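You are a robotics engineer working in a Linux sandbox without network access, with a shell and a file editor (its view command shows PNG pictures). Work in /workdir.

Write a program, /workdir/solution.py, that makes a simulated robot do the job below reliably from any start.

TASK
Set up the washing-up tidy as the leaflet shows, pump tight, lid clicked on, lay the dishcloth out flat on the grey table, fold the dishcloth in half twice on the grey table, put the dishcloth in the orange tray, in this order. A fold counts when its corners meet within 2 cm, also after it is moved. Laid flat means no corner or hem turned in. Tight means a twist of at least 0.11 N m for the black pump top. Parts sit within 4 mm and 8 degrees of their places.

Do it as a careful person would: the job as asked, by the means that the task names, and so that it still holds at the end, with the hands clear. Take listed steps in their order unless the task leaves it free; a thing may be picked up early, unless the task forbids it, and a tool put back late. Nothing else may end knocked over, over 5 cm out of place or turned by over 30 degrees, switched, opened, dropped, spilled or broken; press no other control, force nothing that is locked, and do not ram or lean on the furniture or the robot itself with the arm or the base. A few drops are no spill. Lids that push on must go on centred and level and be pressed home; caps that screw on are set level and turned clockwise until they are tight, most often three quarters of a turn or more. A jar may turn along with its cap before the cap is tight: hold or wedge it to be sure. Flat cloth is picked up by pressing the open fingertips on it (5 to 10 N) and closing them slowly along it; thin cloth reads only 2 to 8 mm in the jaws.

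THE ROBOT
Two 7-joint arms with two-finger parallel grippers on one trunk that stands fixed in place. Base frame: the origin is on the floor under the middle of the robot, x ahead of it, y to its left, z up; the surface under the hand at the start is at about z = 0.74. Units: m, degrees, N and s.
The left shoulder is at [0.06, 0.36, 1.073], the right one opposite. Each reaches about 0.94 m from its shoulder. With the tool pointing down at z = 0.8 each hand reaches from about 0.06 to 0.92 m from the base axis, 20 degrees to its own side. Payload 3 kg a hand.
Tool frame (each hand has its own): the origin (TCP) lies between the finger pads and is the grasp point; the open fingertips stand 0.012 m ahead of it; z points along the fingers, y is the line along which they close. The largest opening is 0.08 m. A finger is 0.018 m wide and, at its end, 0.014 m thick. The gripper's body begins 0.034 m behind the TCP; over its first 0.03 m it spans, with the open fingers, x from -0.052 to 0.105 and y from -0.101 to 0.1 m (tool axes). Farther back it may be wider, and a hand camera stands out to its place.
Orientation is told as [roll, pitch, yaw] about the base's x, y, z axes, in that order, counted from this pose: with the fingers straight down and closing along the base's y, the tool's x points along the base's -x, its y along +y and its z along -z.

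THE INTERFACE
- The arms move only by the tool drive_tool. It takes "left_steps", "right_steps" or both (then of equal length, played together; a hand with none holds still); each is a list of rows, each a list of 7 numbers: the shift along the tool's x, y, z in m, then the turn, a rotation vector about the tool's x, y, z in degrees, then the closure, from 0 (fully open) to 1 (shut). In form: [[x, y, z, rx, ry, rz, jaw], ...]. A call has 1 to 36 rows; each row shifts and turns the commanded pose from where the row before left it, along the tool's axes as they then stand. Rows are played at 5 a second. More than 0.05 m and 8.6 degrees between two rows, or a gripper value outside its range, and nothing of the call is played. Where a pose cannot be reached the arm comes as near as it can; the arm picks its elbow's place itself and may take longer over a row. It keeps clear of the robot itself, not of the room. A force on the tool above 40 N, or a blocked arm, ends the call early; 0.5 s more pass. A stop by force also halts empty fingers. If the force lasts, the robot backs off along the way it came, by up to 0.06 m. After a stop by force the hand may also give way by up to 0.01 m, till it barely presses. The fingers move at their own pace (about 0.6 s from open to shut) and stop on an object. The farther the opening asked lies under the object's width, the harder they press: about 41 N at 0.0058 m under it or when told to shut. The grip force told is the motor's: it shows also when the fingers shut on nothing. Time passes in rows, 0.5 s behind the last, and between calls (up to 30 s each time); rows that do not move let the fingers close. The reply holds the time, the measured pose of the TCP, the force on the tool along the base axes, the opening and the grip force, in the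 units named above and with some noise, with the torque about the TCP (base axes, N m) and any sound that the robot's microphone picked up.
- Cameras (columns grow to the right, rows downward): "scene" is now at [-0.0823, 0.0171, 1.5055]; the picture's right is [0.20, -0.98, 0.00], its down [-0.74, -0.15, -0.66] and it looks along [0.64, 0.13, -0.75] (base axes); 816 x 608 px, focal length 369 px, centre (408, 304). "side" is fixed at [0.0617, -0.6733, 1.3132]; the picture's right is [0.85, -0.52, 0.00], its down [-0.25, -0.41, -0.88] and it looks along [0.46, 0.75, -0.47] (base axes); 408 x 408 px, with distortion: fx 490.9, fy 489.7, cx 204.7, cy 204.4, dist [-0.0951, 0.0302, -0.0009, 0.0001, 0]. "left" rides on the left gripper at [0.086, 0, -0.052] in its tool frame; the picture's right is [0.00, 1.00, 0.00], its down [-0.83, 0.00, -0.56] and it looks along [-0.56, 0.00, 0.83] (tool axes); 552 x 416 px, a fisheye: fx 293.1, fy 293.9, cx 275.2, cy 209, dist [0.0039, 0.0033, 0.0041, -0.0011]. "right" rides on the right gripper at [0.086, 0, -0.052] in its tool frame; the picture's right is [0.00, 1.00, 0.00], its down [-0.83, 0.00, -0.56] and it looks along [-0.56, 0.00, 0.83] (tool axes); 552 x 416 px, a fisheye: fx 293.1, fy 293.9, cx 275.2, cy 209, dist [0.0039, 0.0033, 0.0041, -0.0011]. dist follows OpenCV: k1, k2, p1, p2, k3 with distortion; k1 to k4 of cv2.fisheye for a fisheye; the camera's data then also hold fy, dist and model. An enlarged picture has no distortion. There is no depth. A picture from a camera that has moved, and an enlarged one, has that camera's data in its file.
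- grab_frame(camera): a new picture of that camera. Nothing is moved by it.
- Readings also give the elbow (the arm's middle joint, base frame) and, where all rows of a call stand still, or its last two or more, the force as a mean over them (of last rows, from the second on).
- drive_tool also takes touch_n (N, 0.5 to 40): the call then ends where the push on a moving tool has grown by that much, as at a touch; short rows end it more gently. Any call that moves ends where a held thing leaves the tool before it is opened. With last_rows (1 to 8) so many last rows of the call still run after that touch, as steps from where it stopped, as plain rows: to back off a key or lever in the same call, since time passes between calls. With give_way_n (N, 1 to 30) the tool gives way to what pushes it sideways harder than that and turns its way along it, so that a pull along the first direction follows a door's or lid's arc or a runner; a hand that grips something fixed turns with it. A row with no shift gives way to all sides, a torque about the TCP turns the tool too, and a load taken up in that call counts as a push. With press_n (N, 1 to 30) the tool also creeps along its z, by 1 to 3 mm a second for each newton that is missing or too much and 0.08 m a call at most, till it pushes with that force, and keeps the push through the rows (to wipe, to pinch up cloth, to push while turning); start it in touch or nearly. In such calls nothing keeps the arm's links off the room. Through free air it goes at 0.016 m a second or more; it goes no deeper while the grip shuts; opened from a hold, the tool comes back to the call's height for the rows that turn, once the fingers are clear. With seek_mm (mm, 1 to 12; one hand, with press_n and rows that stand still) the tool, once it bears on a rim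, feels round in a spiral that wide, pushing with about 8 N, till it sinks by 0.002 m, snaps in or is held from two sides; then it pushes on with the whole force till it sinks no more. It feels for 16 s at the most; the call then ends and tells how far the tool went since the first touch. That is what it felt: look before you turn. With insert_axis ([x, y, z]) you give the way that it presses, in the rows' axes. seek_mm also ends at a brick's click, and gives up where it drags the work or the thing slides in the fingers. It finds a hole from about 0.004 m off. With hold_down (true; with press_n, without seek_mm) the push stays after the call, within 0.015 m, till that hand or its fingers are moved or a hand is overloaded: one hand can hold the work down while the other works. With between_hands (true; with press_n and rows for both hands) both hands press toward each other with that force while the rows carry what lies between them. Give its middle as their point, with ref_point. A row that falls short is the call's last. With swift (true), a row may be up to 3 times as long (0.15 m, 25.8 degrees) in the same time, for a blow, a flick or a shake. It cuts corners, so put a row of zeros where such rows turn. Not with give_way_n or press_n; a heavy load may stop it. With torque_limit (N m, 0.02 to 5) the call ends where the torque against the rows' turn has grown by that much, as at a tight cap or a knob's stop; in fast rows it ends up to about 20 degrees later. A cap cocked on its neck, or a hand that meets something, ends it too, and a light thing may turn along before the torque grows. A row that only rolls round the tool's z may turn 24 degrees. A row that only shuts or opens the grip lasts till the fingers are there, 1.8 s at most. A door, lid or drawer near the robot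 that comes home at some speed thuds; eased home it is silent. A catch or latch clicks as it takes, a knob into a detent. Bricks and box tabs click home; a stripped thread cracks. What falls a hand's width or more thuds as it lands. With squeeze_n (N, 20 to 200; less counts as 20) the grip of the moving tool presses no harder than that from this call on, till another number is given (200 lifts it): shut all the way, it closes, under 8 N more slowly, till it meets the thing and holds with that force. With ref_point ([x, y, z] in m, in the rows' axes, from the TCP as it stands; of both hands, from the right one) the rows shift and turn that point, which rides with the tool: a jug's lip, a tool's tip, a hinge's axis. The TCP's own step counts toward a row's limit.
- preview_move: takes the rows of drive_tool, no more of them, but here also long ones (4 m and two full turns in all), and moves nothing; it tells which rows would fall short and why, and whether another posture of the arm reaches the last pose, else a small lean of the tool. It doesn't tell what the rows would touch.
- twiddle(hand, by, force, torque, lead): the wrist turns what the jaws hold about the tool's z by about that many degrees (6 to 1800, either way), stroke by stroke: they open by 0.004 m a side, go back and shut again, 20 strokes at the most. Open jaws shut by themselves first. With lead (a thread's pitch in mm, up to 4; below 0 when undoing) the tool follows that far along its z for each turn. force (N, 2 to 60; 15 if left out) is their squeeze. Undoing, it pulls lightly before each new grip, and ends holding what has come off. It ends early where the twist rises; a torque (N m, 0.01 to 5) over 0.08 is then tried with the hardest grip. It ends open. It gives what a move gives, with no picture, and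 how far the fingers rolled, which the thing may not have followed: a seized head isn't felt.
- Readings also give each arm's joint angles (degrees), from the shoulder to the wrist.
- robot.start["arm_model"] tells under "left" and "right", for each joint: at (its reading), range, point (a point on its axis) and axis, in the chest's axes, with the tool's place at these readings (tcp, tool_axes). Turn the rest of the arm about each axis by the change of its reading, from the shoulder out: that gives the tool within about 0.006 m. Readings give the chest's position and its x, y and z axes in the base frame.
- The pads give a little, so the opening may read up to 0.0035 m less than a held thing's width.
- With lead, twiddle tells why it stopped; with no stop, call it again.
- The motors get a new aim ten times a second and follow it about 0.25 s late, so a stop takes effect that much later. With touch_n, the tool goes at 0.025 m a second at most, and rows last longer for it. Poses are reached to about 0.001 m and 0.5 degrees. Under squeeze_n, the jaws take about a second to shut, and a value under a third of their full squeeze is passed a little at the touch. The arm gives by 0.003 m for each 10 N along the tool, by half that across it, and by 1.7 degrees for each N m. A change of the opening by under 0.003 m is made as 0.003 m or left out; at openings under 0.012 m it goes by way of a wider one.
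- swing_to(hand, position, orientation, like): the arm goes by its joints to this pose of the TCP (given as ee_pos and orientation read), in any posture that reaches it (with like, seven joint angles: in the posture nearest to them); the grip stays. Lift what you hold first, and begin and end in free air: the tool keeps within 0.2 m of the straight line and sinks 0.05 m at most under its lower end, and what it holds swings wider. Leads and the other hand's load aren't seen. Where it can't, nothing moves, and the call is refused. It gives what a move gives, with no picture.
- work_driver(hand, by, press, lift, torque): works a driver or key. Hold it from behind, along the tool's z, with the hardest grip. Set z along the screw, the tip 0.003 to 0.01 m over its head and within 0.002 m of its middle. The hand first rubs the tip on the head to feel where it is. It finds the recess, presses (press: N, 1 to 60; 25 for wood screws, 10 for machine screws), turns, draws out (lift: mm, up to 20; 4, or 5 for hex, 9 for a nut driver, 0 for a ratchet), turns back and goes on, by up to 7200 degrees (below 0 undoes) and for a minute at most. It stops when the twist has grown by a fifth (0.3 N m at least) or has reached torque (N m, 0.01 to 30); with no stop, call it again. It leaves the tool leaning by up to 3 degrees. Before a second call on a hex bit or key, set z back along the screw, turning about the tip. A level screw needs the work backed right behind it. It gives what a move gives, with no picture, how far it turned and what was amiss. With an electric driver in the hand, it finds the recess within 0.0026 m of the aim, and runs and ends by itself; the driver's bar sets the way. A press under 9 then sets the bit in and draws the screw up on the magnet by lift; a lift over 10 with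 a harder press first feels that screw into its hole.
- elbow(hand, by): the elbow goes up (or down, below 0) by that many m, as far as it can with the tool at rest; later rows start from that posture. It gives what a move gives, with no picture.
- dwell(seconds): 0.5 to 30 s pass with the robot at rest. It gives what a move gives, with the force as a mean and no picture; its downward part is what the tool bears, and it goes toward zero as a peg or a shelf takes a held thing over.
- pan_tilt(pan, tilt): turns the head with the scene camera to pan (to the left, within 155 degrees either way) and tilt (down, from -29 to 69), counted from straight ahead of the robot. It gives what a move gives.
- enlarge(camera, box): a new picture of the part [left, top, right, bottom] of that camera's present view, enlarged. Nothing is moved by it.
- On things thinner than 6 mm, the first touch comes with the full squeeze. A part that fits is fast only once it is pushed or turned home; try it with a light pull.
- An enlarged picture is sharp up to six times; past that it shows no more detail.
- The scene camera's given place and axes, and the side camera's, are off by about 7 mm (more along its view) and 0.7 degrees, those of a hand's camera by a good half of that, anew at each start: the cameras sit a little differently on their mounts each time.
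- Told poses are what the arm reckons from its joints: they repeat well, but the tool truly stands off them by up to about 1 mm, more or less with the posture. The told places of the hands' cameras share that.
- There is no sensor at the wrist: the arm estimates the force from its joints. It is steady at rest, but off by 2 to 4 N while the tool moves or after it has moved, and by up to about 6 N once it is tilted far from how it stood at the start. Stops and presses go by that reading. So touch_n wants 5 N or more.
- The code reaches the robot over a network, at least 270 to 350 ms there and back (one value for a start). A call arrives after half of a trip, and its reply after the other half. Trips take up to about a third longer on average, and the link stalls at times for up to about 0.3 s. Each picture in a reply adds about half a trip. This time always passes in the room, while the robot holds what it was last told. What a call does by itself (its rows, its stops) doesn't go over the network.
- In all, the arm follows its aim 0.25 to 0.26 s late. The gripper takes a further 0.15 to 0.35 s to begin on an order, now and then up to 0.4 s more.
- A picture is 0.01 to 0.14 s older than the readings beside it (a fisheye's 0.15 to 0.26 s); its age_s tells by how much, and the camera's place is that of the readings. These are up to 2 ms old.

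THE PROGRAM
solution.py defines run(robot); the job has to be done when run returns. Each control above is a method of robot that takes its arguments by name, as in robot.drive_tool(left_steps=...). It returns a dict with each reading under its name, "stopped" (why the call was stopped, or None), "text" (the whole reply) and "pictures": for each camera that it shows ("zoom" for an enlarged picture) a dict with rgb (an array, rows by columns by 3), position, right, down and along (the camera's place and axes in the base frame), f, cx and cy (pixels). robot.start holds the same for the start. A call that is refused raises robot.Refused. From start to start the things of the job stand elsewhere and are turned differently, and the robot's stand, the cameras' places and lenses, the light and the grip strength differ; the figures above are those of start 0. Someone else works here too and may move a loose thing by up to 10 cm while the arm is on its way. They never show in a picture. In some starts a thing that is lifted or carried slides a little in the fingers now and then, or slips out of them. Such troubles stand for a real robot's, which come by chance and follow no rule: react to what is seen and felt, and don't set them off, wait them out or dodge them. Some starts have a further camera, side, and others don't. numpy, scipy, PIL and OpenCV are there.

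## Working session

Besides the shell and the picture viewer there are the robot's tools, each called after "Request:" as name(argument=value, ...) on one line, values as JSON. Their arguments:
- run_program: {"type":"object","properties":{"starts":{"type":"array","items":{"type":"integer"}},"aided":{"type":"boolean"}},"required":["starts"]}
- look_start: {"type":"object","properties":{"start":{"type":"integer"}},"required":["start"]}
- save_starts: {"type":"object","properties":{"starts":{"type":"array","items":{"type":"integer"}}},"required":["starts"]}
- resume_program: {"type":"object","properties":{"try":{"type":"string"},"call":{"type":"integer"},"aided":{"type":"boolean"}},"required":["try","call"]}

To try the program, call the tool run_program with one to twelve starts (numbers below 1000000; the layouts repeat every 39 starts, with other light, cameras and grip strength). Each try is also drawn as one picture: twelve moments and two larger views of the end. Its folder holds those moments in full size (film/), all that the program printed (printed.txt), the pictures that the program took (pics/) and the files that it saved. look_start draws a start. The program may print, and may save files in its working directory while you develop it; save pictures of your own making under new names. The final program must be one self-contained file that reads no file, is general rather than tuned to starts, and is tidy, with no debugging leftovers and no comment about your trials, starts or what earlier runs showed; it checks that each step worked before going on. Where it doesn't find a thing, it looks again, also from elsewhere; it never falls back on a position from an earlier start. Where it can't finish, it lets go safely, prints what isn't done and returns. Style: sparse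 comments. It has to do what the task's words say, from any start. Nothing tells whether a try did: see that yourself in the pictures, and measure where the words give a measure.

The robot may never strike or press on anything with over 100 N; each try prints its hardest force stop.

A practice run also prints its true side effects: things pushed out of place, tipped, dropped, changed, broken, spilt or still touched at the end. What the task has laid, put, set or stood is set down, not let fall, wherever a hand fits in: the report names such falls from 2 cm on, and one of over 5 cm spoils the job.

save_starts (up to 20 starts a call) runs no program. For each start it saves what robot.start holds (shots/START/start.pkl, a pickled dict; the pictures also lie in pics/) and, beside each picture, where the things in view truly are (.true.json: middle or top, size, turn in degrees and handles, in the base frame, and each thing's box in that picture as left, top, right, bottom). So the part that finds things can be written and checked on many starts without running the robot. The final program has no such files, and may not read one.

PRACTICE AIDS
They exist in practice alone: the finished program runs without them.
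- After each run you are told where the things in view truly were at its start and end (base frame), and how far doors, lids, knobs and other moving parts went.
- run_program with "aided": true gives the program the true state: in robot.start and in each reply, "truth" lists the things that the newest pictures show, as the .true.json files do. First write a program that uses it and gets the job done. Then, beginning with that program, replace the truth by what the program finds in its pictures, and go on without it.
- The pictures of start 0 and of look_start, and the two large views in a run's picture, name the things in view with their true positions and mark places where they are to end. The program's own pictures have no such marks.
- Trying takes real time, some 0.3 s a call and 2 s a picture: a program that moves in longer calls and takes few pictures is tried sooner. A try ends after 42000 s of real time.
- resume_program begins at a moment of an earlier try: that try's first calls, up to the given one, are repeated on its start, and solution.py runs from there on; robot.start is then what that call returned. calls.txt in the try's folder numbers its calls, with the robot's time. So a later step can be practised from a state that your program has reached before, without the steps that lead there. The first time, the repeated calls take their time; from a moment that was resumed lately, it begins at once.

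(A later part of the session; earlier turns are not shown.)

```bash
cd /workdir; ls; ls src dev; wc -l src/*.py dev/*.py; ls runs | tail -20
```

```text
dev
pics
runs
shots
solution.py
src
start0
dev:
__pycache__
aided.py
asm0.py
build.py
bx.sh
cl0.py
cl1.py
cl2.py
cl3.py
cl4.py
data.py
devhead.py
exp1.py
fake.py
g1.py
kin0.py
lay.py
lay2.py
lg.sh
lib0.py
mod.py
pic.py
rec.py
sheet.py
surveys.py
t1.py
truth.py
tw.py
v
x.py
x0.py

src:
a_core.py
b_room.py
c_view.py
e_sheet.py
   425 src/a_core.py
    63 src/b_room.py
    62 src/c_view.py
   146 src/e_sheet.py
    65 dev/aided.py
   176 dev/asm0.py
    14 dev/build.py
   351 dev/cl0.py
   434 dev/cl1.py
   493 dev/cl2.py
   526 dev/cl3.py
   404 dev/cl4.py
    18 dev/data.py
    31 dev/devhead.py
    23 dev/exp1.py
    26 dev/fake.py
    17 dev/g1.py
    18 dev/kin0.py
    25 dev/lay.py
    23 dev/lay2.py
    93 dev/lib0.py
  1207 dev/mod.py
     6 dev/pic.py
     7 dev/rec.py
    17 dev/sheet.py
    13 dev/surveys.py
    43 dev/t1.py
     7 dev/truth.py
    17 dev/tw.py
    41 dev/x.py
    58 dev/x0.py
  4849 total
015_start14
015_start15
015_start16
015_start19
015_start4
015_start7
015_start9
016_start0
016_start1
016_start10
016_start11
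016_start14
016_start15
016_start16
016_start2
016_start3
016_start7
016_start8
016_start9
017_start0
```

```bash
cd /workdir; cat src/a_core.py
```

```text
"""Sets up the washing-up tidy, lays the dishcloth flat, folds it twice and puts it in the tray."""
from collections import namedtuple

import cv2
import numpy as np
from scipy import ndimage
from scipy.optimize import least_squares
from scipy.spatial.transform import Rotation

TABLE = 0.74
UP = np.array([0.0, 0.0, 1.0])
OPEN = 0.08
GIVE = 0.00045  # m per N that the arm yields downward


class Trouble(Exception):
    """A step did not work out."""


# ---------------------------------------------------------------- geometry

def vec(*parts):
    return np.hstack(parts).astype(float)


def norm(v):
    return np.linalg.norm(v, axis=-1)


def unit(v):
    return v / np.maximum(norm(v), 1e-12)[..., None]


def wrap(angle, period=360.0):
    return (angle + period / 2) % period - period / 2


def heading(angle):
    a = np.radians(angle)
    return np.stack([np.cos(a), np.sin(a), np.zeros_like(a)], -1)


def bearing(v):
    return np.degrees(np.arctan2(v[..., 1], v[..., 0]))


def at_height(p, z):
    return vec(p[:2], z)


def spin(rotvec):
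    return Rotation.from_rotvec(rotvec, degrees=True).as_matrix()


def spin_of(matrix):
    return Rotation.from_matrix(matrix).as_rotvec(degrees=True)


def tool_axes(yaw, pitch=0.0, roll=0.0):
    return Rotation.from_euler('xyz', [roll, pitch, yaw], degrees=True).as_matrix() * [-1, 1, -1]


def apply(matrix, v):
    return (matrix @ v[..., None])[..., 0]


def lattice(*ranges):
    return np.stack(np.meshgrid(*ranges, indexing='ij'), -1).reshape(-1, len(ranges))


def balls(points, radius=0.0):
    points = np.atleast_2d(points)
    return np.c_[points, np.full(len(points), radius)]


# ---------------------------------------------------------------- obstacles

def box(centre, size, axes=np.eye(3)):
    def distance(points):
        d = np.abs((points - centre) @ axes) - np.asarray(size) / 2
        return norm(np.maximum(d, 0)) + np.minimum(d.max(-1), 0)
    return distance


def cylinder(foot, axis, radius, low, high):
    def distance(points):
        d = points - foot
        along = d @ axis
        across = np.sqrt(np.maximum((d * d).sum(-1) - along ** 2, 0)) - radius
        beyond = np.maximum(low - along, along - high)
        return np.hypot(np.maximum(across, 0), np.maximum(beyond, 0)) + np.minimum(np.maximum(across, beyond), 0)
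    return distance


def half_space(point, normal):
    return lambda points: (points - point) @ normal


def cluster(spheres):
    def distance(points):
        squares = (points ** 2).sum(-1)[..., None] - 2 * points @ spheres[:, :3].T + (spheres[:, :3] ** 2).sum(-1)
        return (np.sqrt(np.maximum(squares, 0)) - spheres[:, 3]).min(-1)
    return distance


def clearance(solids, spheres):
    """Least distance of each set of spheres (..., n, 4) from the solids."""
    least = np.full(spheres.shape[:-2], 1.0)
    for solid in solids:
        least = np.minimum(least, (solid(spheres[..., :3]) - spheres[..., 3]).min(-1))
    return least


def separation(first, second):
    """Least distance between two sets of spheres (..., n, 4)."""
    a, b = first[..., :3], second[..., :3]
    squares = (a ** 2).sum(-1)[..., :, None] - 2 * a @ np.swapaxes(b, -1, -2) + (b ** 2).sum(-1)[..., None, :]
    return (np.sqrt(np.maximum(squares, 0)) - first[..., :, None, 3] - second[..., None, :, 3]).min((-1, -2))


def carried(spheres, pos, axes):
    centres = spheres[:, :3] @ np.swapaxes(axes, -1, -2) + pos[..., None, :]
    return np.concatenate([centres, np.broadcast_to(spheres[:, 3:], centres.shape[:-1] + (1,))], -1)


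def finger_spheres(gap):
    outline = [(0, 0.012), (0.014, 0.012), (0, -0.002), (0.016, -0.002), (0.021, -0.014), (0.027, -0.027)]
    return balls([(x, side * (gap / 2 + y), z) for side in (-1, 1) for x in (-0.009, 0, 0.009) for y, z in outline])


PALM = np.vstack([
    balls(lattice([-0.012, 0.012], np.linspace(-0.093, 0.093, 15), [-0.043]), 0.009),
    balls(lattice([0], np.linspace(-0.082, 0.082, 7), [-0.062, -0.09]), 0.022),
    balls(lattice([-0.043], [-0.008, 0.008], [-0.051, -0.073]), 0.01),
    balls([(0.094, 0, -0.062)], 0.021),
    balls(np.linspace((0.03, 0, -0.09), (0.075, 0, -0.07), 5), 0.009),
    balls(lattice([0], [0], [-0.125, -0.155, -0.2]), 0.046),
    balls(lattice([0], [-0.075, 0.075], [-0.13]), 0.026)])
HULL = np.vstack([PALM[PALM[:, 3] > 0.02], balls(lattice([0], [-0.035, 0, 0.035], [-0.012]), 0.025), balls((-0.038, 0, -0.062), 0.019)])


# ---------------------------------------------------------------- kinematics

class Chain:
    """Kinematics of one arm, for many postures at once (angles in degrees)."""

    def __init__(self, model, chest, chest_axes, side):
        frame = np.array(chest_axes, float).T
        self.at = np.array(model['at'], float)
        self.low, self.high = np.array(model['range'], float).T
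        self.points = np.array(model['point']) @ frame.T + chest
        self.axes = unit(np.array(model['axis']) @ frame.T)
        self.tcp = frame @ model['tcp'] + chest
        self.tool = Rotation.from_matrix(frame @ np.array(model['tool_axes']).T).as_matrix()
        shoulder, _, upper, elbow, wrist, _, last = self.points
        ahead = self.axes[4] * np.sign(self.axes[4] @ (wrist - elbow))
        inward = -side * self.axes[5]
        self.flesh = {
            2: np.vstack([balls(np.linspace(shoulder, upper, 4)[1:], 0.075), balls(elbow + side * 0.05 * self.axes[3], 0.066)]),
            3: np.vstack([balls(elbow - side * 0.05 * self.axes[3], 0.066), balls(wrist - 0.37 * ahead, 0.07)]),
            4: np.vstack([balls([wrist - d * ahead for d in (0.3, 0.24)], 0.064),
                          balls([wrist - d * ahead + s * inward for d, s in ((0.18, 0.04), (0.12, 0.07), (0.06, 0.08), (0, 0.07))], 0.052)]),
            5: np.vstack([balls(wrist, 0.056), balls(last - 0.045 * self.tool[:, 2], 0.05)])}

    def links(self, q):
        turn, shift, frames = np.eye(3), np.zeros(3), []
        for i in range(7):
            a = np.radians(q[..., i] - self.at[i])[..., None, None]
            k = np.cross(np.eye(3), self.axes[i])
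            step = np.eye(3) + np.sin(a) * k + (1 - np.cos(a)) * (k @ k)
            shift = shift + apply(turn, self.points[i] - step @ self.points[i])
            turn = turn @ step
            frames.append((turn, shift))
        return frames

    def pose(self, q):
        turn, shift = self.links(q)[-1]
        return turn @ self.tcp + shift, turn @ self.tool

    def spheres(self, q):
        frames = self.links(q)
        return np.concatenate([carried(s, frames[i][1], frames[i][0]) for i, s in self.flesh.items()], -2)

    def approach(self, q, pos, axes, rounds, swivel=None):
        """Least joint motion toward the pose; with swivel, the elbow goes that far out of the arm's upright plane."""
        for _ in range(rounds):
            frames = self.links(q)
            points = np.stack([turn @ p + shift for (turn, shift), p in zip(frames, self.points)], -2)
            hinges = np.stack([turn @ a for (turn, _), a in zip(frames, self.axes)], -2)
            turn, shift = frames[-1]
            now = turn @ self.tcp + shift
            twist = 0.5 * np.cross(turn @ self.tool, axes, axis=-2).sum(-1)
            error = np.concatenate([pos - now, 0.3 * twist], -1)
            slope = np.concatenate([np.cross(hinges, now[..., None, :] - points), 0.3 * hinges], -1)
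            if swivel is not None:
                across = unit(np.cross(UP, points[..., 4, :] - self.points[0]))
                out = ((points[..., 3, :] - self.points[0]) * across).sum(-1)
                lever = (np.cross(hinges, points[..., 3:4, :] - points) * across[..., None, :]).sum(-1) * (np.arange(7) < 3)
                error = np.concatenate([error, 0.3 * (swivel - out)[..., None]], -1)
                slope = np.concatenate([slope, 0.3 * lever[..., None]], -1)
            damped = np.swapaxes(slope, -1, -2) @ slope + 2e-5 * np.eye(error.shape[-1])
            step = np.degrees(slope @ np.linalg.solve(damped, error[..., None]))[..., 0]
            q = q + step / np.maximum(np.abs(step).max(-1, keepdims=True) / 25, 1)
        return q

    def solve(self, pos, axes, swivel):
        wrist = pos - 0.207 * axes[..., 2] - self.points[0]
        q = np.zeros(pos.shape[:-1] + (7,)) + [0, 0, 0, 120, 0, 60, 0]
        q[..., 0] = bearing(wrist) * self.axes[0, 2]
        q[..., 1] = np.interp(norm(wrist[..., :2]), [0.3, 0.55, 0.8], [-35, 5, 65])
        q[..., 3] = np.interp(norm(wrist), [0.3, 0.55, 0.8], [165, 125, 45])
        for _ in range(2):
            turn, _ = self.links(q)[-1]
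            now = turn @ self.tool
            rest = np.swapaxes(now, -1, -2) @ axes
            roll = np.degrees(np.arctan2(rest[..., 1, 0] - rest[..., 0, 1], rest[..., 0, 0] + rest[..., 1, 1]))
            q[..., 6] += roll * np.sign(self.axes[6] @ self.tool[:, 2])
            q = self.approach(q, pos, axes, 9, swivel)
        middle = (self.low + self.high) / 2
        return self.approach(middle + wrap(q - middle), pos, axes, 3)

    def follow(self, q, positions, axes):
        """Postures along a path (first index), and for each step whether the arm gets there in comfort."""
        path = []
        for p, a in zip(positions, axes):
            q = self.approach(q, p, a, 3)
            path.append(q)
        path = np.array(path)
        p, a = self.pose(path)
        reached = (norm(p - positions) < 0.001) & (np.abs(a - axes).max((-1, -2)) < 0.01)
        return path, reached & (self.leeway(path) > 3) & (path[..., 3] > 30)

    def leeway(self, q):
        return np.minimum(q - self.low, self.high - q).min(-1)


# ---------------------------------------------------------------- the robot

Pose = namedtuple('Pose', 'pos axes')
Station = namedtuple('Station', 'cost pos axes above q room tag')


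class Hand:
    def __init__(self, body, name, side):
        start = body.robot.start
        self.body, self.name, self.side = body, name, side
        self.chain = Chain(start['arm_model'][name], np.array(start['chest position']), start['chest axes'], side)
        self.load = np.zeros((0, 4))
        self.read(start)
        self.aim = Pose(self.pos, self.axes)
        self.jaw = 1.0 if start[name + '_grasp_force'] > 5 else float(np.clip(1 - self.gap / OPEN, 0, 1))

    def read(self, reply):
        if self.name + '_ee_pos' in reply:
            self.pos, angles, self.force, self.torque, self.q = (
                np.array(reply[f'{self.name}_{key}'], float) for key in ('ee_pos', 'orientation', 'ft_force', 'ft_torque', 'joint angles'))
            self.axes = tool_axes(*angles[::-1])
            self.gap = reply[self.name + '_finger_gap']

    @property
    def other(self):
        return self.body.right if self.side > 0 else self.body.left

    def spheres(self, q, load=None):
        load = self.load if load is None else load
        own = np.vstack([PALM, finger_spheres(self.gap), load])
        return np.concatenate([self.chain.spheres(q), carried(own, *self.chain.pose(q))], -2)

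    def hull(self, q):
        return np.concatenate([self.chain.spheres(q), carried(HULL, *self.chain.pose(q))], -2)

    def bulk(self):
        return cluster(self.hull(self.q))

    def stations(self, options, solids, gap, rise, margin=0.003, load=None, near=(), alone=False, keep=40):
        """Ranks tool poses (pos, axes, cost, tag) that can be reached straight down from `rise` above.

        The solids in `near` only have to clear the palm and the arm.
        """
        pos, axes, cost = (np.array([o[i] for o in options], float) for i in range(3))
        fingers = finger_spheres(gap) if load is None else np.vstack([finger_spheres(gap), load])
        solids, near, mate = list(solids), list(near), [] if alone else [self.other.bulk()]
        room = clearance(solids + near, carried(PALM, pos, axes))
        for share in (0, 0.15, 0.4, 1):
            ok = room > margin
            lifted = pos[ok] + share * rise * UP
            room[ok] = np.minimum(room[ok], clearance(solids, carried(fingers, lifted, axes[ok])))
            if share:
                room[ok] = np.minimum(room[ok], clearance(solids + near, carried(PALM, lifted, axes[ok])))
        wrist = norm(pos - 0.207 * axes[..., 2] - self.chain.points[0])
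        usable = np.flatnonzero((room > margin) & (wrist < 0.81))
        order = usable[np.argsort((cost + crowding(room))[usable])]
        found = []
        for first in range(0, len(order), keep):
            swivels = -self.side * np.array([0, 0.07, 0.15, -0.07])
            index = np.repeat(order[first:first + keep], len(swivels))
            swivel = np.tile(swivels, len(index) // len(swivels))
            heights = np.linspace(0, rise, 2 + int(rise / 0.03))[:, None, None] * UP
            q = self.chain.solve(pos[index], axes[index], swivel)
            path, fine = self.chain.follow(q, pos[index] + heights, np.broadcast_to(axes[index], (len(heights),) + axes[index].shape))
            arm_room = clearance(solids + near + mate, self.chain.spheres(path)).min(0)
            hand_room = clearance(mate, carried(PALM, pos[index] + heights, axes[index])).min(0)
            strain = (np.maximum(15 - self.chain.leeway(path).min(0), 0) / 10 + np.maximum(12 - np.abs(path[..., 5]).min(0), 0) / 6
                      + np.maximum(45 - path[..., 3].min(0), 0) / 15 + np.abs(path[-1] - self.q).max(-1) / 300 + (q[:, 2] / 90) ** 2)
            total = cost[index] + crowding(room[index]) + crowding(np.minimum(arm_room, hand_room) / 2) + strain
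            for k in np.flatnonzero(fine.all(0) & (arm_room > margin + 0.003) & (hand_room > 0.01)):
                i = index[k]
                found.append(Station(total[k], pos[i], axes[i], pos[i] + rise * UP, path[-1, k], room[i], options[i][3]))
            if len(found) > 5:
                break
        return sorted(found, key=lambda s: s.cost)

    def swing_room(self, start, end, solids, level):
        """Clearance of a move by the joints, or -1 if it strays or tips what is held."""
        q = np.linspace(start, end, 3 + int(np.abs(end - start).max() / 4))
        pos, axes = self.chain.pose(q)
        line = np.linspace(pos[0], pos[-1], 20)
        stray = norm(pos[:, None] - line).min(1).max() > 0.17 or pos[:, 2].min() < min(pos[0, 2], pos[-1, 2]) - 0.04
        if stray or (level and (axes[:, 2] @ axes[0, 2]).min() < np.cos(np.radians(level))):
            return -1
        room = clearance(solids, self.spheres(q))
        needed = np.minimum(np.minimum(room[0] + 0.002 * np.arange(len(q)), room[-1] + 0.002 * np.arange(len(q))[::-1]) - 0.003, 0.025)
        return (room - needed).min()

    def route(self, goal, solids, level=None):
        solids = list(solids) + [self.other.bulk()]
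        if self.swing_room(self.q, goal, solids, level) > 0:
            return [goal]
        (start_pos, start_axes), (end_pos, end_axes) = self.chain.pose(self.q), self.chain.pose(goal)
        random = np.random.default_rng(0)
        for attempt in range(60):
            count = 1 + attempt % 3
            shares = (np.arange(count) + random.uniform(0.2, 0.8, count) if attempt > 2 else np.arange(count) + 0.5) / count
            q = self.q + shares[:, None] * (goal - self.q)
            pos = start_pos + shares[:, None] * (end_pos - start_pos)
            pos = pos + [0, -0.03 * self.side, 0.03] + random.uniform(-1, 1, (count, 3)) * min(0.004 * attempt, 0.12) + 0.002 * attempt * UP
            axes = self.chain.pose(q)[1]
            if level:
                lean = np.cross(apply(axes, start_axes[2]), UP)
                axes = spin(np.degrees(np.arcsin(np.clip(norm(lean), 0, 1)))[:, None] * unit(lean)) @ axes
            q = self.chain.approach(q, pos, axes, 8)
            stops = [self.q, *q, goal]
            if self.chain.leeway(q).min() > 3 and all(self.swing_room(a, b, solids, level) > 0 for a, b in zip(stops, stops[1:])):
                return stops[1:]
        return None

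    def swing(self, stations, solids, level=None):
        """Goes above the first of the stations to which there is a free way."""
        for station in stations[:8]:
            route = self.route(station.q, solids, level)
            if route is None:
                continue
            try:
                for q in route:
                    pos, axes = (station.above, station.axes) if q is route[-1] else self.chain.pose(q)
                    angles = Rotation.from_matrix(axes * [-1, 1, -1]).as_euler('xyz', degrees=True)
                    reply = self.body.call('swing_to', hand=self.name, position=pos.tolist(), orientation=angles.tolist(), like=q.tolist())
                    self.aim = Pose(self.pos, self.axes) if reply['stopped'] else Pose(pos, axes)
                    if reply['stopped']:
                        raise Trouble(f'the {self.name} arm was stopped: {reply["stopped"]}')
                return station
            except self.body.robot.Refused as e:
                log('   REFUSED', e)  #DEV
                continue
        raise Trouble(f'there is no free way for the {self.name} arm')

    def rows(self, poses):
        rows = []
        for pos, axes, jaw in poses:
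            rows.append([*((pos - self.aim.pos) @ self.aim.axes).tolist(), *spin_of(self.aim.axes.T @ axes).tolist(), float(jaw)])
            self.aim, self.jaw = Pose(pos, axes), float(jaw)
        return rows

    def resync(self, stopped, pressed):
        """Rows count from the commanded pose, which stops and presses shift."""
        if stopped:
            self.aim = Pose(self.pos, self.axes)
        elif pressed:
            self.aim = Pose(self.pos - GIVE * self.force[2] * UP, self.aim.axes)
        elif norm(self.force) < 7 and (norm(self.aim.pos - self.pos) > 0.005 or norm(spin_of(self.aim.axes @ self.axes.T)) > 1.5):
            self.aim = Pose(self.pos, self.axes)

    def path(self, pos=None, axes=None, step=0.03, turn=7.0, count=1, start=None):
        start = start or self.aim
        shift = np.zeros(3) if pos is None else pos - start[0]
        rotvec = np.zeros(3) if axes is None else spin_of(axes @ start[1].T)
        count = int(max(count, np.ceil(norm(shift) / step), np.ceil(norm(rotvec) / turn)))
        return [(start[0] + s * shift, spin(s * rotvec) @ start[1], self.jaw) for s in np.arange(1, count + 1) / count]

    def move(self, pos=None, axes=None, step=0.03, turn=7.0, count=1, **options):
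        return self.body.play({self: self.path(pos, axes, step, turn, count)}, **options)

    def set_gap(self, gap, **options):
        self.jaw = float(np.clip(1 - gap / OPEN, 0, 1))
        return self.move(**options)

    def press(self, force, rows, **options):
        return self.move(count=rows, press_n=force, insert_axis=(-UP @ self.axes).tolist(), **options)


def crowding(room):
    return 3 * np.exp(-np.maximum(room, 0) / 0.007)


class Body:
    def __init__(self, robot):
        self.robot = robot
        self.left, self.right = Hand(self, 'left', 1), Hand(self, 'right', -1)

    def call(self, control, **arguments):
        reply = getattr(self.robot, control)(**arguments)
        self.left.read(reply)
        self.right.read(reply)
        trace(self, control, arguments, reply)  #DEV
        return reply

    def play(self, paths, **options):
        rows = {hand.name + '_steps': hand.rows(poses) for hand, poses in paths.items()}
        for first in range(0, len(next(iter(rows.values()))), 36):
            reply = self.call('drive_tool', **{key: r[first:first + 36] for key, r in rows.items()}, **options)
            if reply['stopped']:
                break
        for hand in paths:
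            hand.resync(reply['stopped'], 'press_n' in options)
        return reply
```

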